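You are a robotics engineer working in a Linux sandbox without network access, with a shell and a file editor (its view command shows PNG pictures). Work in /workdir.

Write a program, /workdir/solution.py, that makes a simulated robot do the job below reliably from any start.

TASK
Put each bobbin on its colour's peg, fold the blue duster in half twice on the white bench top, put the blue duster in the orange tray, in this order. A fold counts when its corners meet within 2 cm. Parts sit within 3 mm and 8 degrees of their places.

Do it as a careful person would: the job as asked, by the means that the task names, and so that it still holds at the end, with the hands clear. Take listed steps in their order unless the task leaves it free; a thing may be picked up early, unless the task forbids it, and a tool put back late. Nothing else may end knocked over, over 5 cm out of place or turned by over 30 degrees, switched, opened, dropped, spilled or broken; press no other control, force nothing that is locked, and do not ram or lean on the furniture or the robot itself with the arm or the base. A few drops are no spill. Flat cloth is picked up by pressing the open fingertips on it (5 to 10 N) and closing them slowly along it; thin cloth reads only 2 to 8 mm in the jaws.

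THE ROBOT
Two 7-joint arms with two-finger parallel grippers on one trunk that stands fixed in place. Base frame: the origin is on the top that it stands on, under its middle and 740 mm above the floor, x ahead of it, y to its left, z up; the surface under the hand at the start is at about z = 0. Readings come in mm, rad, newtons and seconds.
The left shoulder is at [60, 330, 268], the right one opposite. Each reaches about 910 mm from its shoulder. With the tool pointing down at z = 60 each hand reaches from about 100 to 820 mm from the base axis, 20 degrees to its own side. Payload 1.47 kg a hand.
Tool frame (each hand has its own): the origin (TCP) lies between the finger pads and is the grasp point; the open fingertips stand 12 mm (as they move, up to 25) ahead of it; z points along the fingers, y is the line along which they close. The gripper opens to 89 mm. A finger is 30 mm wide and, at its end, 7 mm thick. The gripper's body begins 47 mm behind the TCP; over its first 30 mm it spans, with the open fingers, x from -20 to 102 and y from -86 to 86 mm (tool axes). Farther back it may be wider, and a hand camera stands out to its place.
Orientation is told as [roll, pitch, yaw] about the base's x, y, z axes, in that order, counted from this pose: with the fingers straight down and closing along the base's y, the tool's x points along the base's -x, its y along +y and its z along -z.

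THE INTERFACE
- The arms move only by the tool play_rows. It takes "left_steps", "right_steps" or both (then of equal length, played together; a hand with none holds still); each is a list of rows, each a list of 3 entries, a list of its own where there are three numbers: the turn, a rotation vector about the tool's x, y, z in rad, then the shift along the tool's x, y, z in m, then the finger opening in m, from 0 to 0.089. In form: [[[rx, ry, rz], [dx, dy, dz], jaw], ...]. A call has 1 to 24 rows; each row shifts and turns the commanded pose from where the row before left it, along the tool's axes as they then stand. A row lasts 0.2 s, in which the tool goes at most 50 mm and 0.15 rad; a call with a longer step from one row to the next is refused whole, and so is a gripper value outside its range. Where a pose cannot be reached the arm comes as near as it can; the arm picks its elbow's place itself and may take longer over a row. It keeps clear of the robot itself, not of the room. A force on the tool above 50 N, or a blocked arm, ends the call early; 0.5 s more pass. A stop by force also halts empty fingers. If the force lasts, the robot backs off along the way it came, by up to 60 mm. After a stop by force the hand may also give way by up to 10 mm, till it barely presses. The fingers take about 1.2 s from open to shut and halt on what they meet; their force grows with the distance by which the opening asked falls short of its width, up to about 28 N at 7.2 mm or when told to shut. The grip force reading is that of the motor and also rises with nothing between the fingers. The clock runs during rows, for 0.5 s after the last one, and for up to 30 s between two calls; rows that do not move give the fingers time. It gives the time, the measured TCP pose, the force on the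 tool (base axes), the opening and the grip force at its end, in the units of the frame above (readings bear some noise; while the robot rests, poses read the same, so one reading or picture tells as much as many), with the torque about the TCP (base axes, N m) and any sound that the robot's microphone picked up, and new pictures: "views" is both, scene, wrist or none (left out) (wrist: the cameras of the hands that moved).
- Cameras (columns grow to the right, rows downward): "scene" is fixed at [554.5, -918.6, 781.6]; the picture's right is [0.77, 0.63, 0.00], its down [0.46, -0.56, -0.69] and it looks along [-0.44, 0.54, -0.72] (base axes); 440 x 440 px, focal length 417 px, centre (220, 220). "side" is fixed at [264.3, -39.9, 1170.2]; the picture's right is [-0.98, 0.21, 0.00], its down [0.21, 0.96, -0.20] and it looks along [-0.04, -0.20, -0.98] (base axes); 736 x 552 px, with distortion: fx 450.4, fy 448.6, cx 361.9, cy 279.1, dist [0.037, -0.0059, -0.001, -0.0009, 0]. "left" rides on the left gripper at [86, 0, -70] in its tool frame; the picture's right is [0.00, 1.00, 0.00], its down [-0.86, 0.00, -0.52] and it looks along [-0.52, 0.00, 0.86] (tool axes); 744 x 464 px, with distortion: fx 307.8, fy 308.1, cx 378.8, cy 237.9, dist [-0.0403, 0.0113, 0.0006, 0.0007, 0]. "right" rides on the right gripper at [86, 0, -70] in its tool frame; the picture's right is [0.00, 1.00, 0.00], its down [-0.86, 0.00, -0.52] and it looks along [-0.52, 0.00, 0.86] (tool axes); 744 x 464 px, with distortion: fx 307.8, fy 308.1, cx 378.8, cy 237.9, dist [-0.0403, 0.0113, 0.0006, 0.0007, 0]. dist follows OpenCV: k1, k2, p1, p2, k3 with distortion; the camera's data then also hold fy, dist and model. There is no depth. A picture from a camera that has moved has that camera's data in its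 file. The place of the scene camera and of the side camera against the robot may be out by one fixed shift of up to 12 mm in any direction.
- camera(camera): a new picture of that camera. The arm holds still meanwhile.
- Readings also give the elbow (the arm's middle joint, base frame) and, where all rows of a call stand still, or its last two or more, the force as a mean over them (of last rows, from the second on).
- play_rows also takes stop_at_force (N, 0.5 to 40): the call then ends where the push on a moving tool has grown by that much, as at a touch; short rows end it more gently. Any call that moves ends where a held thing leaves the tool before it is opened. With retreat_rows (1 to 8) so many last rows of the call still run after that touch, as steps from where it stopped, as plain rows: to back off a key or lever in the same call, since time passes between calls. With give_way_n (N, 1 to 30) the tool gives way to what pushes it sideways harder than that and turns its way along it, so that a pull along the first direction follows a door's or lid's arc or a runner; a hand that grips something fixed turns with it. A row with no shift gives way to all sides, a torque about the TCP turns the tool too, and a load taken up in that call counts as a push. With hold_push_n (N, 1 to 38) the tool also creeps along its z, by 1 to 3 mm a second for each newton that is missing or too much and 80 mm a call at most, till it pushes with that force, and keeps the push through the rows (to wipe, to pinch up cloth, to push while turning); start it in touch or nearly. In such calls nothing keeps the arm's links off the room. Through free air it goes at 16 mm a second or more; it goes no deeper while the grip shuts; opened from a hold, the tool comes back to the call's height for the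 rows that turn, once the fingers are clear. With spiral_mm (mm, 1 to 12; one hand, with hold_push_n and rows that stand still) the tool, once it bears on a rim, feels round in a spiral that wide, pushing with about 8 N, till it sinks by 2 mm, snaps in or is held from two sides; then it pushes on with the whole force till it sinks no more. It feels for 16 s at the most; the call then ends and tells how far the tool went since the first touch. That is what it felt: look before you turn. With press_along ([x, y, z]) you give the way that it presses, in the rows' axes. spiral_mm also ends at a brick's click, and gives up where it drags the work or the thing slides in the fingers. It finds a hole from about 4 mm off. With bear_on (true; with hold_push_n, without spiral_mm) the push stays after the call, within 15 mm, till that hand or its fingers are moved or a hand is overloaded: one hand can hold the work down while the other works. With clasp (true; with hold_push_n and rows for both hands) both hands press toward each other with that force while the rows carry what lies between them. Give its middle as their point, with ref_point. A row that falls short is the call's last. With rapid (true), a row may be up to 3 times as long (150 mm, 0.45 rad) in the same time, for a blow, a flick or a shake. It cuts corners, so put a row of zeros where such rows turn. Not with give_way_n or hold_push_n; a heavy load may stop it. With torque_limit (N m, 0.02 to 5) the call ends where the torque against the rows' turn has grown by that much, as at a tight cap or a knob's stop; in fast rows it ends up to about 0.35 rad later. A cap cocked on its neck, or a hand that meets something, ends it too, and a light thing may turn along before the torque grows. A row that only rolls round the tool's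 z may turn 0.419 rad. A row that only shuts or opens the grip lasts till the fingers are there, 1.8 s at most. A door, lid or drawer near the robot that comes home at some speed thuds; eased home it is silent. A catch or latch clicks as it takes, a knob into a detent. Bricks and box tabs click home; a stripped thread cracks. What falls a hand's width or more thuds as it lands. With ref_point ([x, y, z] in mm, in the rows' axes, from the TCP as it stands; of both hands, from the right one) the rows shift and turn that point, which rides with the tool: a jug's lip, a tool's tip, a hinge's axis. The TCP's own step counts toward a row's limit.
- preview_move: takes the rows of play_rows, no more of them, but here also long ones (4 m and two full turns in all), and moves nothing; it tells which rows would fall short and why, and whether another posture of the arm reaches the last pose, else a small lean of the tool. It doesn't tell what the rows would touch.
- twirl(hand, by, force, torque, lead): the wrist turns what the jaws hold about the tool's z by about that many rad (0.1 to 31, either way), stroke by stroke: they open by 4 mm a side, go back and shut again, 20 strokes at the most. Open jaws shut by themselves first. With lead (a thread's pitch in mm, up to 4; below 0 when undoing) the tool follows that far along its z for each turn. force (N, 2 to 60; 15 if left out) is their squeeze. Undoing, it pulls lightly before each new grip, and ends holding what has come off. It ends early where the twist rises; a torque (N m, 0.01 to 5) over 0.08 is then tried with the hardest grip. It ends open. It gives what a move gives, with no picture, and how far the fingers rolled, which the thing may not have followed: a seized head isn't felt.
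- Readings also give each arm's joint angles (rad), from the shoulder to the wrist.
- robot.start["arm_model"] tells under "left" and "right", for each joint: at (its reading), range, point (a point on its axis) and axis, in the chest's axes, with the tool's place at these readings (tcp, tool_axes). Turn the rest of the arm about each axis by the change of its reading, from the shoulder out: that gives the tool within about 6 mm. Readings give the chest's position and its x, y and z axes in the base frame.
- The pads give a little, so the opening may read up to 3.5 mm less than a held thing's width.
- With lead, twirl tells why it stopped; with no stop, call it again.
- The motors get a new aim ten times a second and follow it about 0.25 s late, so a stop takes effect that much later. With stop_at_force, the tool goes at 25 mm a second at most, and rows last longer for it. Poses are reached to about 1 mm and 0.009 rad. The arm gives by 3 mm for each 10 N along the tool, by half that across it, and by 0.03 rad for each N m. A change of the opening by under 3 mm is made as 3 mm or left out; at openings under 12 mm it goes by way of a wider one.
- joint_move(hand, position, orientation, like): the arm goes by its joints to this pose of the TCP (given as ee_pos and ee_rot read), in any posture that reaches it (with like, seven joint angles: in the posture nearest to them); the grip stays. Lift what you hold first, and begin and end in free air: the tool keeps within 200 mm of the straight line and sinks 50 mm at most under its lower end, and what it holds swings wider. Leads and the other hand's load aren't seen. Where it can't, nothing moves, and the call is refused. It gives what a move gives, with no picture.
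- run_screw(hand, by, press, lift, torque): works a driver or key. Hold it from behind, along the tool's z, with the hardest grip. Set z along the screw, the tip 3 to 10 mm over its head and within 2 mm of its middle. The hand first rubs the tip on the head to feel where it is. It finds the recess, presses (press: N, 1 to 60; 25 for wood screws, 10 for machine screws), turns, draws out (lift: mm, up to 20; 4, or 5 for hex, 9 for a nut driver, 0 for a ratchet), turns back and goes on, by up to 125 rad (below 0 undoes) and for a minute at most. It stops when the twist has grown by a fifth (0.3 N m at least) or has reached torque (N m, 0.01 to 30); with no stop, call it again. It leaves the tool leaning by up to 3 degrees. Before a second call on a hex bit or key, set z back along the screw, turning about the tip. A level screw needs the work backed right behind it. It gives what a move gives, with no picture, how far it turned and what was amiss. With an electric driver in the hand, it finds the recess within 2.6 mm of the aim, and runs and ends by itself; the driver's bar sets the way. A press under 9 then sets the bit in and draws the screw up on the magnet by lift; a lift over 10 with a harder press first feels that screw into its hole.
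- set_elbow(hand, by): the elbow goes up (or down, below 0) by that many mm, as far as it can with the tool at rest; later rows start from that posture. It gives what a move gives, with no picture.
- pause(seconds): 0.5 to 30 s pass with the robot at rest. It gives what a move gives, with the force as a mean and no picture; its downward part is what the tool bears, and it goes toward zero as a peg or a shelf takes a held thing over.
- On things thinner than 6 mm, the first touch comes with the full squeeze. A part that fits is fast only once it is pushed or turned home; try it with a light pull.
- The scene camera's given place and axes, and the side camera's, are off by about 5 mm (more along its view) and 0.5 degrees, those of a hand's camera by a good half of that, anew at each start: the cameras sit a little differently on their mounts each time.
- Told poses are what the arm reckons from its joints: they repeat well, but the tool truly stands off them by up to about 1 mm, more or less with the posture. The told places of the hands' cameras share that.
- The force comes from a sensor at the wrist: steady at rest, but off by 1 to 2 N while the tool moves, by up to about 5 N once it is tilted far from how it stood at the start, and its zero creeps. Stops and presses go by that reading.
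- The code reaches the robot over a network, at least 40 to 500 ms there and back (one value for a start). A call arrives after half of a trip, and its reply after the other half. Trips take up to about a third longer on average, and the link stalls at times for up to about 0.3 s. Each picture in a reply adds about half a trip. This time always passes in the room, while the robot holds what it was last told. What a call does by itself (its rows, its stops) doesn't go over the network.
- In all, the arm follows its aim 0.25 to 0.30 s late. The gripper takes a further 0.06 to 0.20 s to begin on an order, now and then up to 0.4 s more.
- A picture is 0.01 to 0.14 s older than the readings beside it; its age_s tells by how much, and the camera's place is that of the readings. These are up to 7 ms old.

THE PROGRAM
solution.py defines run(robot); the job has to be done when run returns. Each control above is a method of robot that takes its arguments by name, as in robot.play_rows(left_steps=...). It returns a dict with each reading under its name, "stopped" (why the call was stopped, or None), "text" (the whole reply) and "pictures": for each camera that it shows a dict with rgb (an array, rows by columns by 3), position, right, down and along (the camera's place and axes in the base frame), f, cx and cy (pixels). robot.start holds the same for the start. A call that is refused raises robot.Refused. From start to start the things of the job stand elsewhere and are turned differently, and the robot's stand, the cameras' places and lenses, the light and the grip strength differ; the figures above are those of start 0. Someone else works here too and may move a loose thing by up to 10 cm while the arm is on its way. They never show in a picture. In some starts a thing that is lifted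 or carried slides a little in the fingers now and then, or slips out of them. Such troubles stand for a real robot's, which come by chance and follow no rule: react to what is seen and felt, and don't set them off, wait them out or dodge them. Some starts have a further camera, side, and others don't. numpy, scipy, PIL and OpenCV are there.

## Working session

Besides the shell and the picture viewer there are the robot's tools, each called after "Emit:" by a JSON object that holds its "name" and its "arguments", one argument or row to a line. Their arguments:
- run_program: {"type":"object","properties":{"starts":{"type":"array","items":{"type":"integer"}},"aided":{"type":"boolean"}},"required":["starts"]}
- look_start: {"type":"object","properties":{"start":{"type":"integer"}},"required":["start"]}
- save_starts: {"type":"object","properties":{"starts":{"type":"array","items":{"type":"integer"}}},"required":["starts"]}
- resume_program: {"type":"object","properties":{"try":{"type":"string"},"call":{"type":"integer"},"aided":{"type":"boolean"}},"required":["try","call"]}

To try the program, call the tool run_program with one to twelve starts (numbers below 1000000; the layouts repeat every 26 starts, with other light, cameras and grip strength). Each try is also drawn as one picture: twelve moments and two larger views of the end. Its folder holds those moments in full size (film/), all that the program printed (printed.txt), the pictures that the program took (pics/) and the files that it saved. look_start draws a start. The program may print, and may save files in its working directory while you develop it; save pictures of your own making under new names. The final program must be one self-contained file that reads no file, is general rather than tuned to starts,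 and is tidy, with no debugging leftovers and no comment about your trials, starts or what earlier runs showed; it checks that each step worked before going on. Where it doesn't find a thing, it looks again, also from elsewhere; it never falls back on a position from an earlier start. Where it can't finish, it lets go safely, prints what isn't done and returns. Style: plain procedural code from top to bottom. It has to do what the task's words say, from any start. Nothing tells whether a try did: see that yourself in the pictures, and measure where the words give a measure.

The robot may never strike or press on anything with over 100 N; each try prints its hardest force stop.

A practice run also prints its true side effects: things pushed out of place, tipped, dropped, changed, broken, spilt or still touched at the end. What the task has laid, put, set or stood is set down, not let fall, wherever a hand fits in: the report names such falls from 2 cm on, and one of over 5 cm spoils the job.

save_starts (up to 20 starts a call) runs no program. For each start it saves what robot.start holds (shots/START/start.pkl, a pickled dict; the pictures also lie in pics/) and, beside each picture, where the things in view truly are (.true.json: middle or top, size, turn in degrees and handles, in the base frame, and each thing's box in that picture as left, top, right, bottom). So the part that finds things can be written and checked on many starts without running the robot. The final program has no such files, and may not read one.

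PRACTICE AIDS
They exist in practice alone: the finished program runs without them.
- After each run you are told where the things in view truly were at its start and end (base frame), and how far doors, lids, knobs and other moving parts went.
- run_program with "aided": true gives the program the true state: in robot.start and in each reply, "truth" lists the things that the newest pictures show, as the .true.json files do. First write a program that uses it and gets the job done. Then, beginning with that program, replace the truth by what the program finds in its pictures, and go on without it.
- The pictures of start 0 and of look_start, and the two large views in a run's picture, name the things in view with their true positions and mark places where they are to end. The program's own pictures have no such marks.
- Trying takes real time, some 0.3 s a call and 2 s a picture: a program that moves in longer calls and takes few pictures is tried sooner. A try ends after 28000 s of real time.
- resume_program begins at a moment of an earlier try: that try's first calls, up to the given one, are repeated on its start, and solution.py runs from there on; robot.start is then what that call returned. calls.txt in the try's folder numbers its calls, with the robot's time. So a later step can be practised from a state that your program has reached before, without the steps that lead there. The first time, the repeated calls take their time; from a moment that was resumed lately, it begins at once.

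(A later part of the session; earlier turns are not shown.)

View /workdir/v/a.png

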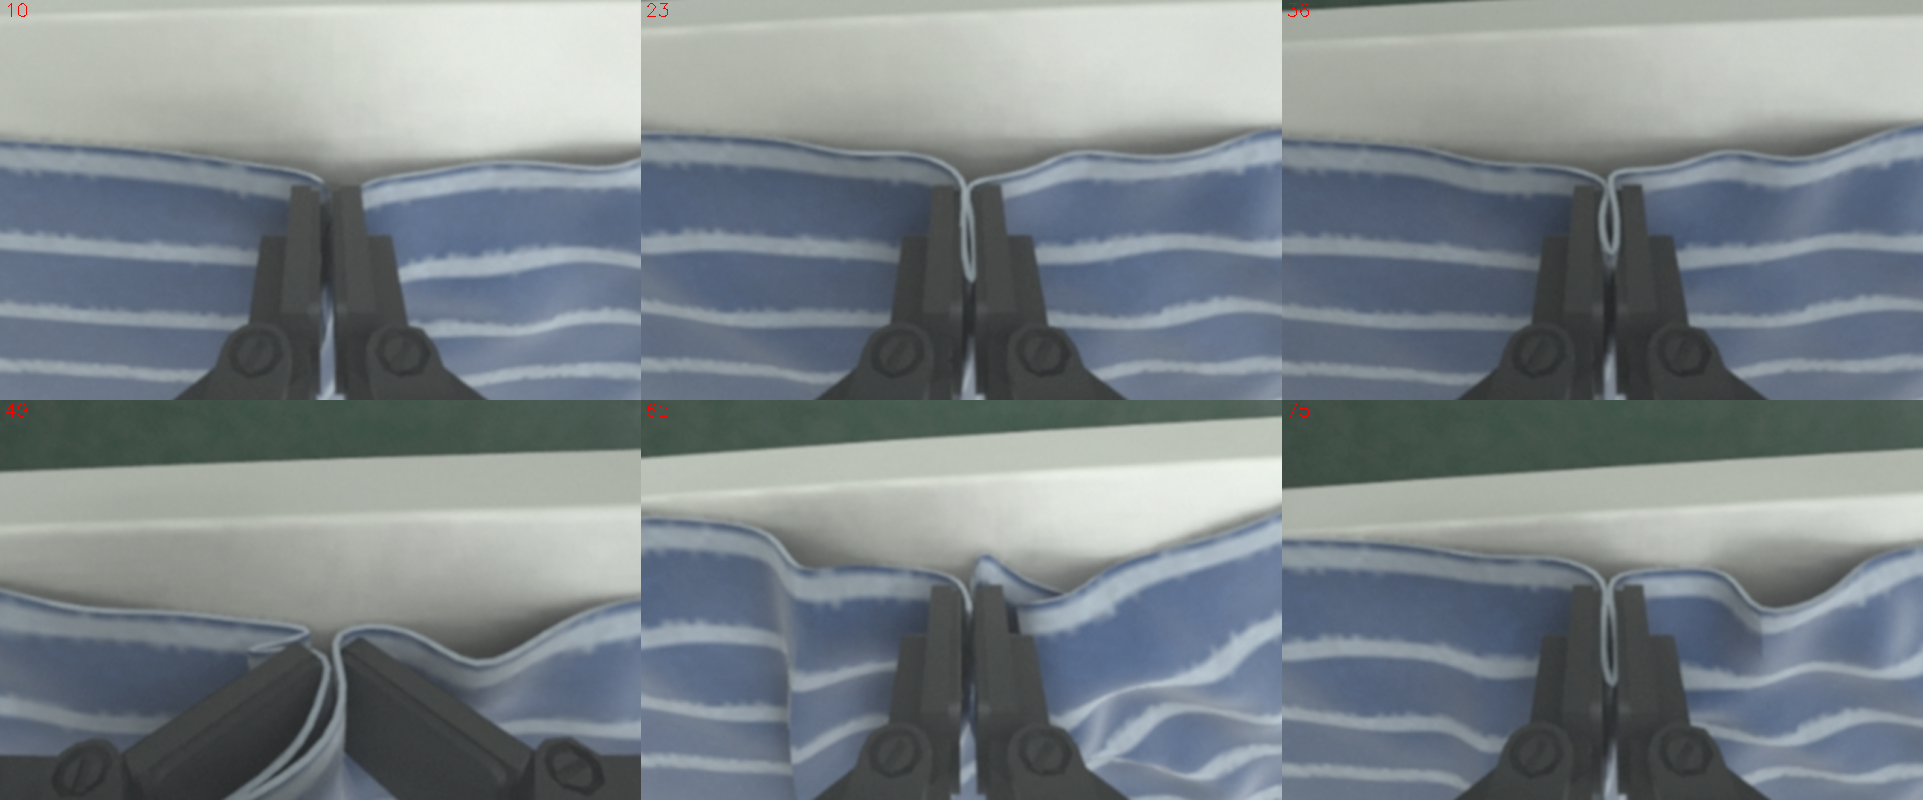

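```bash
cd /workdir && wc -l src/*.py && cat src/00_head.py src/10_arm.py
```

```text
   85 src/00_head.py
  232 src/10_arm.py
  307 src/20_see.py
  405 src/30_bobbins.py
  138 src/40_cloth_see.py
  486 src/50_cloth.py
   24 src/90_main.py
 1677 total
"""Bobbins onto their pegs, then the duster is spread, folded twice and laid in the tray.

Lengths are in mm and angles in degrees, in the base frame, unless a name says otherwise.
"""
import itertools

import cv2
import numpy as np
from scipy import ndimage
from scipy.optimize import least_squares, linear_sum_assignment
from scipy.spatial.transform import Rotation

HANDS = ("left", "right")
DOWN = np.diag([-1.0, 1.0, -1.0])
UP = np.array([0.0, 0.0, 1.0])
OPEN = 89.0

COLOURS = ("red", "yellow", "green", "blue", "white", "black")
HUES = {"red": (0, 17), "copper": (-37, 14), "yellow": (-80, 17), "green": (-141, 22), "blue": (122, 24)}
BOBBIN_RADIUS, BOBBIN_HEIGHT, BORE_RADIUS, WINDING_RADIUS = 20.5, 46.0, 5.0, 18.0
PLATE_TOP, PEG_TOP, DISC_RADIUS = 10.0, 48.0, 28.0
PEG_GRID = np.array([(u, v) for v in (-34.0, 34.0) for u in (-68.0, 0.0, 68.0)])
PLATE_HALF = np.array([104.0, 70.0])
GRIP_HEIGHT, SKIM, HOVER = 43.0, 10.0, 118.0
BENCH_DEPTH = 680.0
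MAP_CORNER, MAP_CELL = np.array([-250.0, -950.0]), 5.0
TRAY_HALF, TRAY_FLOOR, TRAY_RIM = 136.0, 4.0, 28.0
ALONG_STRIPES, ACROSS_STRIPES, DUSTER = 391.0, 377.0, 384.0
FINGER_REACH, PINCH_JAW = 25.0, 60.0
TUNE = {"push": 7, "jaw1": 44.0, "jaw2": 56.0, "jaw3": 36.0, "in3": 10.0, "roll3": 8.0, "gathered": 20.0, "release": 45.0, "rounds": 20,
        "mode1": "P", "bias1": (0, 15), "spread": ((-35, 305), (0, 300), (140, 265), (262, 170), (295, 100), (300, 25))}

now = {}


class GiveUp(Exception):
    """A step cannot be finished."""


# ---------------------------------------------------------------- geometry

def vec(*values):
    return np.array(values, float)


def at(xy, z):
    return vec(xy[0], xy[1], z)


def norm(v):
    return float(np.linalg.norm(v))


def unit(v):
    return v / max(norm(v), 1e-9)


def heading(v):
    return float(np.degrees(np.arctan2(v[1], v[0])))


def toward(angle):
    return vec(np.cos(np.radians(angle)), np.sin(np.radians(angle)))


def across(v):
    return vec(-v[1], v[0])


def wrap(angle):
    return (angle + 180.0) % 360.0 - 180.0


def plane_turn(angle):
    return np.array([toward(angle), toward(angle + 90.0)]).T


def pointing(yaw, pitch=0.0, roll=0.0):
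    """Tool axes; with a positive pitch the fingers lean toward the camera's side and lift it."""
    return Rotation.from_euler("xyz", [roll, pitch, yaw], degrees=True).as_matrix() @ DOWN


def turn_between(a, b):
    return Rotation.from_matrix(a.T @ b).as_rotvec()


# ---------------------------------------------------------------- arm model

def spin(axis, angle):
    k = np.array([[0, -axis[2], axis[1]], [axis[2], 0, -axis[0]], [-axis[1], axis[0], 0]])
    return np.eye(3) + np.sin(angle) * k + (1 - np.cos(angle)) * (k @ k)


def read_arm_model(start):
    for hand in HANDS:
        told = start["arm_model"][hand]
        axes = np.array(told["axis"], float)
        now[hand + " arm"] = {
            "at": np.array(told["at"]), "range": np.array(told["range"]), "point": np.array(told["point"]),
            "axis": axes / np.linalg.norm(axes, axis=1, keepdims=True), "tcp": np.array(told["tcp"]),
            "tool": np.array(told["tool_axes"]).T, "chest": np.array(start["chest position"], float)}


def foot(hand):
    """Where the arm stands on the bench."""
    return now[hand + " arm"]["point"][0][:2]


def forward(hand, joints):
    """Tool place, tool axes, and each joint's point and axis."""
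    arm = now[hand + " arm"]
    turn, shift, points, axes = np.eye(3), arm["chest"], [], []
    for axis, point, change in zip(arm["axis"], arm["point"], joints - arm["at"]):
        points.append(turn @ point + shift)
        axes.append(turn @ axis)
        step = spin(axis, change)
        shift = shift + turn @ (point - step @ point)
        turn = turn @ step
    return turn @ arm["tcp"] + shift, turn @ arm["tool"], np.array(points), np.array(axes)


def inverse(hand, place, axes, seed):
    """Joint angles for a pose, with the elbow swung as in the seed; None if out of reach."""
    joints, free = np.array(seed, float), [0, 1, 3, 4, 5, 6]
    limits = now[hand + " arm"]["range"]
    for _ in range(25):
        tcp, tool, points, joint_axes = forward(hand, joints)
        sine = np.cross(tool.T, axes.T).sum(axis=0) / 2
        twist = sine if np.trace(tool.T @ axes) > 2 else tool @ turn_between(tool, axes)
        error = np.concatenate([(place - tcp) / 300, twist])
        if norm(error) < 1e-3:
            joints = (joints + np.pi) % (2 * np.pi) - np.pi
            inside = np.all(joints > limits[:, 0] + 0.02) and np.all(joints < limits[:, 1] - 0.02)
            return joints if inside else None
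        jacobian = np.vstack([np.cross(joint_axes, tcp - points).T / 300, joint_axes.T])[:, free]
        step = jacobian.T @ np.linalg.solve(jacobian @ jacobian.T + 1e-3 * np.eye(6), error)
        joints[free] += step * min(1.0, 0.5 / np.abs(step).max())
    return None


HAND_BALLS = np.array([(0, 0, -115, 45), (0, 35, -70, 32), (0, -35, -70, 32), (86, 0, -82, 27), (50, 0, -115, 22),
                       (0, 42, -35, 20), (0, -42, -35, 20), (0, 22, 5, 17), (0, -22, 5, 17)], float)


def arm_balls(hand, joints):
    """Balls (x, y, z, radius) round the arm; the last ones, from the wrist on, make up the hand."""
    tcp, tool, points, axes = forward(hand, joints)
    shoulder, upper, elbow, wrist, flange = points[[0, 2, 3, 4, 6]]
    links = [((shoulder + upper) / 2, 65), (upper, 58), (elbow + 55 * axes[3], 65), (elbow - 55 * axes[3], 65),
             (0.7 * elbow + 0.3 * wrist, 62), (0.35 * elbow + 0.65 * wrist, 62),
             (wrist, 62), (flange - 90 * tool[:, 2], 50), (flange - 20 * tool[:, 2], 46)]
    links = np.array([(*centre, radius) for centre, radius in links])
    return np.vstack([links, np.column_stack([HAND_BALLS[:, :3] @ tool.T + tcp, HAND_BALLS[:, 3]])])


TRUNK_BALLS = np.array([(0, 0, 30, 52), (35, 0, 105, 36), (-20, 0, 105, 36), (-75, 0, 115, 38), (-140, 0, 960, 110)]
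                       + [(-(z - 100) / 6, 0, z, 22) for z in range(130, 900, 30)], float)


def gap_between(a, b):
    return float((np.linalg.norm(a[:, None, :3] - b[None, :, :3], axis=2) - a[:, None, 3] - b[None, :, 3]).min())


def clearance(hand, joints, other=None):
    """Least distance from the arm to the wall, the trunk, its own column and the other arm."""
    balls = arm_balls(hand, joints)
    column = np.array([(*foot(hand), z, 50) for z in (20, 60, 100, 140, 180)] + [(*foot(hand), 260, 46)])
    gaps = [(balls[:, 0] - balls[:, 3]).min() - (now["front"] - BENCH_DEPTH) - 5,
            gap_between(balls, TRUNK_BALLS), gap_between(balls[6:], column), (balls[:12, 2] - balls[:12, 3]).min()]
    if other is not None:
        gaps.append(gap_between(balls, other))
    return min(gaps)


def other_hand(hand):
    return HANDS[hand == "left"]


def other_balls(hand):
    return arm_balls(other_hand(hand), joints_of(other_hand(hand)))


def unfolded(joints):
    """Whether the arm is open enough for its elbow to swing either way, as it may in rows."""
    return joints[1] > -0.6 and joints[3] < 2.9


def posture(hand, place, axes, other=None, margin=8.0):
    """A clear elbow-up posture for a pose, or None."""
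    sense = now[hand + " arm"]["axis"][0][2]
    azimuth = heading((place - 200 * axes[:, 2])[:2] - foot(hand))
    roll = wrap(sense * (azimuth + 180 - heading(-across(axes[:2, 1]))))
    joints = inverse(hand, place, axes, vec(sense * np.radians(azimuth), -0.2, 0.0, 2.2, 0.0, 1.1, np.radians(roll)))
    return joints if joints is not None and clearance(hand, joints, other) > margin else None


# ---------------------------------------------------------------- moving

def place_of(hand):
    return np.array(now["reading"][hand + "_ee_pos"], float)


def axes_of(hand):
    return Rotation.from_euler("xyz", now["reading"][hand + "_ee_rot"]).as_matrix() @ DOWN


def joints_of(hand):
    return np.array(now["reading"][hand + "_joint angles"], float)


def gap_of(hand):
    return now["reading"][hand + "_finger_gap"]


def rows_along(hand, way, counts):
    """Rows through the way's (place, axes, opening) marks; None keeps a value."""
    place, axes, jaw, rows = place_of(hand), axes_of(hand), now[hand + " jaw"], []
    for (next_place, next_axes, next_jaw), count in zip(way, counts):
        shift = np.zeros(3) if next_place is None else (next_place - place) / count
        turn = np.zeros(3) if next_axes is None else turn_between(axes, next_axes) / count
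        for opening in np.linspace(jaw, jaw if next_jaw is None else next_jaw, count + 1)[1:]:
            rows.append([turn.tolist(), (axes.T @ shift / 1000).tolist(), float(opening) / 1000])
            place, axes, jaw = place + shift, axes @ Rotation.from_rotvec(turn).as_matrix(), opening
    return rows


def row_counts(ways, step, least):
    counts = np.full(len(next(iter(ways.values()))), least)
    for hand, way in ways.items():
        place, axes = place_of(hand), axes_of(hand)
        for i, (next_place, next_axes, _) in enumerate(way):
            next_place, next_axes = place if next_place is None else next_place, axes if next_axes is None else next_axes
            counts[i] = np.ceil(max(counts[i], norm(next_place - place) / step, norm(turn_between(axes, next_axes)) / 0.14))
            place, axes = next_place, next_axes
    return counts


def move(ways, step=45.0, least=1, **options):
    """Plays the hands' ways together. Returns why it was stopped, or None."""
    counts = row_counts(ways, step, least)
    rows = {hand: rows_along(hand, way, counts) for hand, way in ways.items()}
    for first in range(0, counts.sum(), 24):
        steps = {hand + "_steps": rows[hand][first:first + 24] for hand in rows}
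        now["reading"] = now["robot"].play_rows(**steps, **options)
        for hand in rows:
            now[hand + " jaw"] = steps[hand + "_steps"][-1][2] * 1000
        if now["reading"]["stopped"]:
            break
    return now["reading"]["stopped"]


def go(hand, place=None, axes=None, jaw=None, **options):
    return move({hand: [(place, axes, jaw)]}, **options)


def reachable(hand, way):
    """Whether the way can be played from where the hand is, with the arm clear."""
    joints = inverse(hand, *way[-1][:2], joints_of(hand))
    if joints is None or clearance(hand, joints) < 3:
        return False
    rows = rows_along(hand, way, [max(1, 20 // len(way))] * len(way))
    return "short" not in now["robot"].preview_move(**{hand + "_steps": rows})["text"]


def sweep_is_clear(hand, first, last, lowest):
    other = other_balls(hand)
    least = min(5.0, clearance(hand, first, other) - 2)
    for joints in np.linspace(first, last, int(np.abs(last - first).max() / 0.12) + 3)[1:-1]:
        if clearance(hand, joints, other) < least or forward(hand, joints)[0][2] < lowest:
            return False
    return True


def travel(hand, place, axes, goal=None, lowest=None):
    """Takes the hand through free air to a pose, by its joints. Returns whether it got there."""
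    other = other_balls(hand)
    goal = posture(hand, place, axes, other) if goal is None else goal
    if goal is None:
        return False
    first = joints_of(hand)
    lowest = min(place[2], place_of(hand)[2]) - 8 if lowest is None else lowest
    ends = []
    for joints in (first, goal):
        tcp, tool = forward(hand, joints)[:2]
        radial = tcp[:2] - foot(hand)
        detours = [at(foot(hand) + unit(radial) * reach, max(tcp[2], lowest) + lift) + vec(ahead, 0, 0)
                   for reach, lift, ahead in ((norm(radial), 70, 0), (360, 90, 0), (norm(radial), 70, 130), (330, 200, 100))]
        ends.append([q for q in (posture(hand, p, tool, other) for p in detours) if q is not None])
    routes = [[]] + [[q] for q in ends[0] + ends[1]] + [list(pair) for pair in itertools.product(*ends)]
    for route in routes:
        stations = [first] + route + [goal]
        if all(sweep_is_clear(hand, a, b, lowest) for a, b in zip(stations, stations[1:])):
            if all(sweep(hand, a, b) for a, b in zip(stations, stations[1:])):
                return go(hand, place, axes) is None if norm(place_of(hand) - place) > 4 else True
            if norm(joints_of(hand) - first) > 0.05:
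                return False
    return False


def sweep(hand, first, last):
    """Turns the joints evenly from one posture to another; rows take over where that is refused."""
    span = np.abs(last - first)[:6].max()
    tcp, tool = forward(hand, last)[:2]
    if span < 1.1:
        try:
            now["reading"] = now["robot"].joint_move(
                hand=hand, position=tcp.tolist(), like=last.tolist(),
                orientation=Rotation.from_matrix(tool @ DOWN).as_euler("xyz").tolist())
            trace("?sweep", now["reading"]["stopped"], tcp, np.round(joints_of(hand), 2).tolist())
            return not now["reading"]["stopped"]
        except now["robot"].Refused:
            trace("refused", hand, tcp, np.round(last, 2).tolist(), span)
            if span < 0.3:
                way = [(*forward(hand, joints)[:2], None) for joints in np.linspace(first, last, 4)[1:]]
                return reachable(hand, way) and not move({hand: way})
    middle = (first + last) / 2
    return sweep(hand, first, middle) and sweep(hand, middle, last)
```

```bash
cd /workdir && cat src/50_cloth.py | head -520
```

```text
# ---------------------------------------------------------------- handling cloth

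def view_from_above(hand, y):
    """A view of the bench's front part, left and right of y; None if the hand cannot get there."""
    rise(hand, 110)
    y = np.clip(y, foot(hand)[1] - 480, foot(hand)[1] + 480)
    for back, height, pitch in ((70, 350, -2), (50, 350, 0), (110, 290, 8)):
        if travel(hand, vec(now["front"] - back, y, height), pointing(180, pitch)):
            return look(hand)
    return None


def find_tray():
    for hand, y in (("left", now["tray"][1]), ("left", 400), ("left", 0), ("right", 100)):
        park(other_hand(hand))
        view = view_from_above(hand, y)
        tray = view and see_tray(view)
        if tray is not None:
            now["tray"] = tray
            return
    raise GiveUp("the tray is not in sight")


def find_duster(hand="right"):
    """Looks at all of the duster from above."""
    park(other_hand(hand))
    go(hand, jaw=OPEN)
    best = None
    for y in (None, None, -500, -150, 200, None):
        view = view_from_above(hand, now["duster y"] if y is None else y)
        duster = view and see_duster(view)
        if duster and (best is None or duster["area"] > 0.9 * best["area"]):
            best, now["duster y"] = duster, duster["middle"][1]
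            if duster["area"] > 12000 and duster["hidden"].mean() < 0.03 and abs(now["duster y"] - place_of(hand)[1]) < 170:
                break
    if best is None:
        raise GiveUp("the duster is not in sight")
    cloth_log("survey", best)
    return best


def holds_cloth(hand):
    return now[hand + " jaw"] == 0 and gap_of(hand) > 0.5


def grip_of(hand):
    """Where the fingertips are, and the hand's yaw."""
    return vec(*(place_of(hand) + FINGER_REACH * axes_of(hand)[:, 2]), now[hand + " yaw"])


def carry_pose(hand, grip, lean):
    """The tool pose for a grip (x, y, z, yaw), leaning to the hand's own side, and tilted as far as the arm needs."""
    radial = grip[:2] - foot(hand)
    yaw = heading(radial) + 180 + np.clip(grip[3] - heading(radial) - 180, -165, 165)
    leaning = spin(vec(-side_of(hand), 0, 0), np.radians(lean)) @ pointing(yaw)
    tilts = (0, -10, 10, -20, 20, -30, 30, -40, 40, 50, 60, 70)
    for margin, tilt in (*itertools.product((28, 10, -100), tilts), (0, 0)):
        axes = spin(at(-across(unit(radial)), 0), np.radians(tilt)) @ leaning
        place = grip[:3] - FINGER_REACH * axes[:, 2]
        joints = posture(hand, place, axes, margin=margin)
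        if joints is not None and (margin < 28 or unfolded(joints)):
            break
    return place, axes, None


def carry(paths, step=30.0, lean=0.0, **options):
    """Takes the fingertips of one hand or both through their grips (x, y, z, yaw). Tells whether the cloth is still held."""
    paths = {hand: np.vstack([grip_of(hand), *path]) for hand, path in paths.items()}
    lengths = np.max([np.linalg.norm(np.diff(path[:, :3], axis=0), axis=1) for path in paths.values()], axis=0)
    grips = {hand: np.vstack([np.linspace(a, b, int(length / 90) + 2)[1:] for a, b, length in zip(path, path[1:], lengths)])
             for hand, path in paths.items()}
    if len(grips) == 2:
        lean = np.clip((280 - np.abs(grips["left"] - grips["right"])[:, 1]) / 8, 0, 28)
    stopped = move({hand: [carry_pose(hand, *mark) for mark in zip(grips[hand], np.broadcast_to(lean, len(grips[hand])))]
                    for hand in grips}, step, **options)
    for hand, path in paths.items():
        now[hand + " yaw"] = path[-1, 3]
    return all(holds_cloth(hand) for hand in paths) and (not stopped or "stop_at_force" in options)


def let_go(hands, opening=PINCH_JAW):
    move({hand: [(None, None, opening)] for hand in hands}, least=8)
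    move({hand: [(place_of(hand) + 30 * UP, None, None)] for hand in hands}, 12.0)
    carry({hand: [grip_of(hand) + (0, 0, 70, 0)] for hand in hands})


def off_holder(x, y):
    """The nearest place, to the left or ahead, at which the fingers can come down beside the holder."""
    places = (vec(x, y) + distance * way for distance in itertools.count(0, 5) for way in (vec(0, 1), vec(0.5, 0.5), vec(0.4, 0)))
    return next(xy for xy in places if not on_holder(xy, 48) and norm(xy - foot("right")) > 125)


def put_down():
    """Lowers whatever cloth is still held to the bench, and opens both hands."""
    holding = [hand for hand in HANDS if holds_cloth(hand)]
    for hand in HANDS:
        if hand not in holding:
            go(hand, jaw=OPEN)
            park(hand)
    if holding:
        grips = {hand: grip_of(hand) for hand in holding}
        middle = np.mean([grip[1] for grip in grips.values()])
        shift = np.clip(middle, now["tray"][1] - 520, now["tray"][1] - 300) - middle
        if max(grip[2] for grip in grips.values()) > 45:
            carry({hand: [(*off_holder(now["front"] - 170, y + shift), level, yaw) for level in (max(z / 2, 25), 25)]
                   for hand, (_, y, z, yaw) in grips.items()})
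        let_go(holding)


def finger_space(xy, inward, jaw, margin=4):
    """Whether open fingers round a point stay on the bench, off the holder and off the tray's rim."""
    fingers = xy + np.array([s * inward + t * across(inward) for s in np.linspace(-1, 1, 4) * (jaw / 2 + 8) for t in (-15, 0, 15)])
    beyond = np.abs((fingers - now["tray"][:2]) @ plane_turn(now["tray"][2])) - (TRAY_HALF - 15)
    off_tray = np.linalg.norm(np.maximum(beyond, 0), axis=1).min() > 15 + margin or beyond.max() < 0
    return xy[0] < now["front"] - 8 - margin and not on_holder(fingers, 2 + margin).any() and off_tray


def over(xy, z, axes):
    """The tool's place at a height, with the lowest part of its fingertips above a point."""
    return at(xy - FINGER_REACH * axes[:2, 2] + 11 * np.clip(axes[2, 0] / 0.15, -1, 1) * axes[:2, 0], z)


def pinch_plans(hand, xy, inward, jaw):
    """The ways (yaw, pitch, hover posture) in which a hand can pinch at a point, closing along a direction; upright ones first."""
    outward = heading(xy - foot(hand)) + 180
    turns = sorted((wrap(heading(inward) + side - outward) for side in (90, -90)), key=abs)
    for pitch, turn in itertools.product((0, -9, 9, -18, 18), turns):
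        if abs(turn) < 155 and finger_space(xy, inward, jaw):
            axes = pointing(outward + turn, pitch)
            joints = hover_posture(hand, over(xy, 20, axes), axes)
            if joints is not None:
                yield outward + turn, pitch, joints


def close_look(hand, xy, plan):
    """Hovers over a point with the fingers ready, and gives the duster as seen from there; or None."""
    rise(hand, 110)
    go(hand, jaw=PINCH_JAW)
    now[hand + " yaw"], axes = plan[0], pointing(*plan[:2])
    return see_duster(look(hand)) if travel(hand, over(xy, HOVER, axes), axes, plan[2], HOVER - 10) else None


def pinch(hand, xy, inward, pitch, jaw, lift=20.0, roll=0.0):
    """Presses the open fingertips on the cloth, closes them along it and lifts a little. Tells whether it is held."""
    now[hand + " yaw"] += wrap(2 * (heading(inward) + 90 - now[hand + " yaw"])) / 2
    axes = spin(at(across(inward), 0), -np.radians(roll)) @ pointing(now[hand + " yaw"], pitch)
    go(hand, over(xy, 80, axes), axes, jaw)
    go(hand, over(xy, 58, axes), axes, stop_at_force=5)
    go(hand, over(xy, 10, axes), axes, step=5.0, stop_at_force=3)
    trace("touched", hand, place_of(hand), inward, pitch)
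    press = {"hold_push_n": TUNE["push"], "press_along": (axes.T @ -UP).tolist()}
    go(hand, least=2, **press)
    go(hand, jaw=0.0, least=10, **press)
    go(hand, place_of(hand) + lift * UP, step=9.0)
    cloth_log("pinched " + hand)
    if not holds_cloth(hand):
        let_go([hand])
    return holds_cloth(hand)


def corner_near(duster, xy, reach):
    corners = [corner for corner in (duster["corners"] if duster else []) if norm(corner["tip"] - xy) < reach]
    return max(corners, key=lambda corner: corner["score"] - norm(corner["tip"] - xy) / 60, default=None)


def pinch_point(corner):
    """Where to pinch a corner along its middle line, so that the outer finger comes down just beyond its tip."""
    return corner["tip"] + (PINCH_JAW / 2 - 8) * corner["inward"]


def corner_plan(hand, corner):
    return next(pinch_plans(hand, pinch_point(corner), corner["inward"], PINCH_JAW), None)


def pinch_corner(hand, corner, plan):
    """Looks closely at a corner and pinches it. Tells whether it is held."""
    duster = close_look(hand, pinch_point(corner), plan)
    seen = corner_near(duster, corner["tip"], 45 if corner["score"] > 0.3 else 25)
    trace("corner", hand, corner["tip"], corner["score"], seen and (seen["tip"], seen["score"], seen["lengths"], seen["why"]))
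    if seen is None and duster:
        nearest = min(duster["outline"], key=lambda point: norm(point - corner["tip"]))
        seen = {**corner, "tip": nearest} if norm(nearest - corner["tip"]) < 25 else None
    if seen is None or not finger_space(pinch_point(seen), seen["inward"], PINCH_JAW, -2):
        return False
    return pinch(hand, pinch_point(seen), seen["inward"], plan[1], PINCH_JAW)


def pinch_best(hand, corners, merit):
    """Pinches the best corner within reach, passing over places where that has failed. Tells whether it is held."""
    def worth(corner):
        return merit(corner) - 0.5 * sum(norm(corner["tip"] - tip) < 30 for tip in now["missed"])

    for corner in sorted(corners, key=worth, reverse=True):
        plan = corner_plan(hand, corner)
        if plan:
            now["missed"] = [] if pinch_corner(hand, corner, plan) else now["missed"] + [corner["tip"]]
            return holds_cloth(hand)
    return False


# ---------------------------------------------------------------- spreading

def pointedness(duster, corner):
    """How far a corner stands out of the duster, from 0 to 1."""
    return 1 - np.sum(np.linalg.norm(duster["inner"] - corner["tip"], axis=1) < 50) * 1.5 ** 2 / (np.pi * 50 ** 2 / 2)


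def draw_out():
    """Hangs the duster from the right hand and lays it down drawn out, so that a corner trails. Tells whether it is still held."""
    first = min(now["tray"][1] - TRAY_HALF - 40, 150)
    lanes = (now["front"] - back for back in range(150, 80, -5))
    x = next((x for x in lanes if not on_holder(grid((x, first - 560), (x + 1, first), 20.0), 50).any()), now["front"] - 80)
    top, y = np.sqrt(2) * DUSTER - 5, grip_of("right")[1]
    if not carry({"right": [(x, y, 330, 180), (x, (y + first) / 2, top, 180), (x, first, top, 180)]}, 40.0):
        return False
    now["reading"] = now["robot"].pause(seconds=1.0)
    cloth_log("hanging")
    path = ((15, top - 35), (190, top - 150), (520, 60), (570, 25), (535, 22))
    return carry({"right": [(x, first - ahead, z, 180) for ahead, z in path]})


def take_trailing_corner(hand, y, way):
    """With the free hand, pinches the corner that lies farthest along a way. Tells whether both hands then hold."""
    for _ in range(3):
        view = view_from_above(hand, y)
        duster = view and see_duster(view)
        if duster:
            cloth_log("trailing", duster)
            end = (duster["outline"] @ way).max()
            corners = [corner for corner in duster["corners"]
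                       if corner["tip"] @ way > end - 90 and norm(corner["tip"] - grip_of(other_hand(hand))[:2]) > 170]
            if pinch_best(hand, corners, lambda corner: corner["score"] + corner["tip"] @ way / 80):
                break
    return all(holds_cloth(hand) for hand in HANDS)


def beside_tray(half):
    """The y of the middle of a place beside the tray and clear of the holder, for hands so far to each side of it."""
    for gap in (55, 44, 34, 24, 14):
        y = now["tray"][1] - TRAY_HALF - gap - max(half + 16, ALONG_STRIPES / 2)
        if not on_holder(grid((now["front"] - 250, y - ALONG_STRIPES / 2), (now["front"], y), 10.0)).any():
            break
    return y


def spreading_place():
    """The y at which to spread the duster, so that its right hem is not too near the right arm's foot for a pinch."""
    for y in beside_tray(0) - np.arange(0, 170, 8):
        if on_holder(grid((now["front"] - 250, y - ALONG_STRIPES / 2 - 20), (now["front"], y), 10.0)).any():
            break
        if norm(vec(now["front"] - 222, y - 176) - foot("right")) > 243:
            return y
    return beside_tray(0)


def abreast(y, back, z, half, yaws):
    """Grips for both hands, to each side of a y, so far back from the bench's front edge."""
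    places = {hand: (now["front"] - back, y + side_of(hand) * half) for hand in HANDS}
    return {hand: vec(*(off_holder(*xy) if z < 105 else xy), z, yaws[hand]) for hand, xy in places.items()}


def carry_both(stations, step=30.0, **options):
    return carry({hand: [station[hand] for station in stations] for hand in HANDS}, step, **options)


def hang_taut(longest):
    """Lifts the duster between the hands and draws it taut. Gives half their distance and their yaws; None if it is lost."""
    span = (grip_of("left") - grip_of("right"))[:2]
    yaws = {hand: now[hand + " yaw"] + 90 - heading(span) for hand in HANDS}
    lifted = {hand: grip_of(hand) + (0, 0, 100, 0) for hand in HANDS}
    half = min(norm(span), longest) / 2 - 5
    if not carry_both([lifted, abreast(beside_tray(half), 60, DUSTER, half, yaws)], 35.0):
        return None
    middle = (grip_of("left") + grip_of("right")) / 2
    apart = {hand: vec(middle[0], middle[1] + side_of(hand) * longest / 2, *grip_of(hand)[2:]) for hand in HANDS}
    if not carry_both([apart], 2.5, stop_at_force=4):
        return None
    half = (grip_of("left") - grip_of("right"))[1] / 2 - 5 * bool(now["reading"]["stopped"])
    trace("stretched", half, now["reading"]["stopped"] is not None, now["reading"]["left_contact_force"], now["reading"]["right_contact_force"])
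    cloth_log("taut")
    return half, yaws


def lay_slantwise(half, yaws):
    """Lays down a duster that hangs from opposite corners, with the other two toward the front."""
    depth = min(DUSTER ** 2 / (2 * half + 55), DUSTER - 45)
    path = ((10, depth + 30, 0), (25, depth + 10, 0), (90, depth - 35, 0), (235, max(depth - 200, 80), 0), (245, 70, 0), (235, 22, 10))
    return carry_both([abreast(beside_tray(half), back, z, half - slack, yaws) for back, z, slack in path], 22.0)


def spread_out(half, yaws):
    """Draws the hanging duster over the bench's front edge, which smooths it, until its front part lies flat."""
    y = now["duster y"] = spreading_place()
    if carry_both([abreast(y, -35, DUSTER, half, yaws)], 20.0):
        now["reading"] = now["robot"].pause(seconds=1.5)
        carry_both([abreast(y, back, z, half, yaws) for back, z in TUNE["spread"]], 20.0)
        cloth_log("spread")


def take_from_heap(duster):
    """Gets two neighbouring corners into the hands: what trails when the duster is laid down is a corner."""
    if not pinch_best("right", duster["corners"], lambda corner: pointedness(duster, corner) - 0.3 * corner["score"]):
        return False
    if not draw_out() or not take_trailing_corner("left", grip_of("right")[1] + 400, vec(0, 1)):
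        return False
    hung = hang_taut(np.sqrt(2) * DUSTER - 55)
    if not hung or not lay_slantwise(*hung):
        return False
    let_go(["right"])
    return take_trailing_corner("right", grip_of("left")[1] - 250, vec(1, 0))


def choose_pair(duster):
    """Two corners, or a corner and a point on its hem, for the left and the right hand, each with its pinch plan."""
    ranked = []
    for left, right in itertools.permutations(duster["corners"], 2):
        span = left["tip"] - right["tip"]
        sure, other = sorted((left["score"], right["score"]), reverse=True)
        if 220 < norm(span) < DUSTER + 20 and span[1] > 0.4 * norm(span):
            hem, whole = hem_between(duster, left, right), norm(span) > DUSTER - 35
            ahead = (left["tip"][0] + right["tip"][0]) / 2 - duster["middle"][0]
            if other > 0.5 or (hem > 0.65 and (sure > 0.5 or whole)):
                ranked.append((sure + other + hem + whole + norm(span) / 500 + np.clip(ahead / 200, -0.5, 0.5), left, right))
    for merit, left, right in sorted(ranked, key=lambda entry: -entry[0]):
        plans = [corner_plan("left", left), corner_plan("right", right)]
        trace("pair", merit, [(c["tip"], c["score"]) for c in (left, right)], [plan and plan[0] for plan in plans])
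        if all(plans) and gap_between(arm_balls("left", plans[0][2]), arm_balls("right", plans[1][2])) > 25:
            return {"left": (left, plans[0]), "right": (right, plans[1])}
    return None


def take_pair(pair):
    """Pinches a corner with each hand; the first gives slack for the second to gather. Tells whether both are held."""
    park("right")
    if not pinch_corner("left", *pair["left"]):
        return False
    slack = 15 * unit(pair["right"][0]["tip"] - grip_of("left")[:2])
    return carry({"left": [grip_of("left") + (*slack, 0, 0)]}, 10.0) and pinch_corner("right", *pair["right"]) and holds_cloth("left")


def spread(duster):
    """Takes the duster by two neighbouring corners and lays it out."""
    pair = choose_pair(duster) if duster["area"] > 0.3 * DUSTER ** 2 and now["pairs in a row"] < 3 else None
    now["pairs in a row"] = now["pairs in a row"] + 1 if pair else 0
    hung = (take_pair(pair) if pair else take_from_heap(duster)) and hang_taut(DUSTER - 30)
    if hung:
        spread_out(*hung)


# ---------------------------------------------------------------- folding

def has_moved(duster, seen):
    drift = np.linalg.norm(seen["outline"][~seen["hidden"]][::5, None] - duster["outline"], axis=2).min(axis=1)
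    trace("drift", np.percentile(drift, [25, 50, 75, 90]))
    return np.percentile(drift, 50) > 12


def plan_near(yaw, hand, xy, inward, jaw):
    return next((plan for plan in pinch_plans(hand, xy, inward, jaw) if abs(wrap(plan[0] - yaw)) < 90), None)


def take_ridge(duster, pinches, jaw, yaws, roll=0.0):
    """Pinches the duster at both ends of a line, one hand after the other, turned alike. Tells whether both hold."""
    park("right")
    yaw = next((yaw for yaw in yaws if all(plan_near(yaw, hand, *spot, jaw) for hand, spot in zip(HANDS, pinches))), None)
    for hand, (xy, inward) in zip(HANDS, pinches):
        plan = yaw and plan_near(yaw, hand, xy, inward, jaw)
        seen = plan and close_look(hand, xy, plan)
        trace("edge", hand, xy, plan and plan[:2], bool(seen))
        if not seen or (hand == "left" and has_moved(duster, seen)) or not pinch(hand, xy, inward, plan[1], jaw, 8.0, roll):
            return False
        if hand == "left" and norm(pinches[0][0] - pinches[1][0]) < 250:
            carry({hand: [grip_of(hand)]}, 10.0, lean=35.0)
    return holds_cloth("left")


def carry_ridge(stations, step):
    """Takes the held fold of the duster through stations: its middle, its height, and the heading it faces."""
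    span = (grip_of("left") - grip_of("right"))[:2]
    return carry({hand: [(*(xy + side_of(hand) * norm(span) / 2 * toward(facing + 90)), z, now[hand + " yaw"] + wrap(facing + 90 - heading(span)))
                         for xy, z, facing in stations] for hand in HANDS}, step)


def lift_ridge():
    middle, facing = (grip_of("left") + grip_of("right"))[:2] / 2, heading(grip_of("left") - grip_of("right")) - 90
    return carry_ridge([(middle, 90, facing), (middle, DUSTER / 2 + 25, facing)], 14.0)


def draw_in(edge, facing, floor, overhang, inside):
    """Hangs the free ends over an edge (x, y, z) and draws them so far inside it, onto a floor. Tells whether the duster was held till then."""
    depth = DUSTER / 2 - TUNE["gathered"]
    arc = [(depth - overhang) * toward(angle) for angle in (90, 65, 42, 24)]
    path = [(-30, depth + 45), (-30, depth - overhang), *arc, (depth + inside - 25, floor - edge[2] + 28), (depth + inside, floor - edge[2] + 12)]
    stations = [(edge[:2] - back * toward(facing), edge[2] + z, facing) for back, z in path]
    laid = carry_ridge(stations[:1], 20.0) and now["robot"].pause(seconds=1.5)
    cloth_log("ridge hangs")
    laid = laid and carry_ridge(stations[1:], 14.0)
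    cloth_log("ridge laid")
    if laid:
        let_go(HANDS, TUNE["release"])
    return laid


def fold_first(duster, hems):
    """Lifts the duster along its middle, so that its halves hang together, and lays it down."""
    jaw = TUNE["jaw1"]
    if TUNE["mode1"] == "P":
        pinches, yaws = [(middle + 14 * inward, across(inward)) for middle, inward in hems], (90, 270)
    else:
        pinches = [(middle + (jaw / 2 - 8) * inward + bias * side_of(hand) * across(inward), inward)
                   for hand, bias, (middle, inward) in zip(HANDS, TUNE["bias1"], hems)]
        yaws = (180,)
    if not take_ridge(duster, pinches, jaw, yaws) or not lift_ridge():
        return False
    now["duster y"] = beside_tray(0)
    return draw_in(vec(now["front"], now["duster y"], 0), 0.0, 0.0, 45.0, 35.0)


def fold_again(duster):
    """Does the same across the halved duster, and turns it by a quarter on the way."""
    front_left, front_right, back_right, back_left = quadrangle_of(duster)
    front, back = (front_left + front_right) / 2, (back_left + back_right) / 2
    ahead = unit(front - back)
    pinches = [(back + 14 * ahead, across(ahead)), (front - 16 * ahead, across(ahead))]
    edge = vec(now["front"], now["tray"][1] - TRAY_HALF - 35 - DUSTER / 4, 0)
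    return take_ridge(duster, pinches, TUNE["jaw2"], (180,)) and lift_ridge() and draw_in(edge, 0.0, 0.0, 45.0, 25.0)


def lay_in_tray(duster):
    """Takes the folded duster by its second fold and draws it into the tray over its rim."""
    back_right, back_left = quadrangle_of(duster)[2:]
    along = unit(back_left - back_right)
    ahead = -across(along)
    pinches = [(corner - side * 18 * along + TUNE["in3"] * ahead, ahead) for corner, side in ((back_left, 1), (back_right, -1))]
    if not take_ridge(duster, pinches, TUNE["jaw3"], (90, 270), TUNE["roll3"]) or not lift_ridge():
        return False
    if not carry_ridge([(now["tray"][:2], 300, now["tray"][2])], 22.0):
        return False
    seen = [tray for tray in (see_tray(look(hand)) for hand in HANDS) if tray is not None]
    trace("tray again", seen, now["tray"])
    if seen and norm(seen[-1][:2] - now["tray"][:2]) > 10:
        now["tray"] = seen[-1]
    rim = at(now["tray"][:2] + TRAY_HALF * toward(now["tray"][2]), TRAY_RIM)
    return draw_in(rim, now["tray"][2], TRAY_FLOOR, 20.0, 42.0)


def is_folded(duster, folds):
    """Whether the duster has the outline that so many folds give it."""
    corners = quadrangle_of(duster)
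    sides = np.linalg.norm(corners - np.roll(corners, -1, axis=0), axis=1)
    fill = duster["area"] / cv2.contourArea(corners.astype(np.float32))
    trace("outline", folds, corners.round().tolist(), sides, fill)
    return np.abs(sides - DUSTER / vec(folds, 2, folds, 2)).max() < TUNE.get("slack", 25) and abs(fill - 1) < TUNE.get("slack", 25) / 250


def in_tray(duster):
    return np.abs((duster["outline"] - now["tray"][:2]) @ plane_turn(now["tray"][2])).max() < TRAY_HALF - 4


def fold_duster():
    """Looks at the duster and takes the next step, until it lies in the tray folded twice; a spoilt fold is done afresh."""
    find_tray()
    now["duster y"], folds = now["tray"][1] - 350, 0
    for _ in range(TUNE["rounds"]):
        duster = find_duster()
        if folds and not is_folded(duster, folds):
            folds = 0
        keep(f"folds{folds}_{_}")
        if folds == 0:
            pinches = hem_middles(duster)
            if pinches:
                folds += fold_first(duster, pinches)
            else:
                spread(duster)
        elif folds == 1:
            folds += fold_again(duster)
        elif in_tray(duster):
            return
        else:
            find_tray()
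            if lay_in_tray(duster):
                now["duster y"] = now["tray"][1]
        put_down()
    raise GiveUp("the duster is not folded and in the tray")
```

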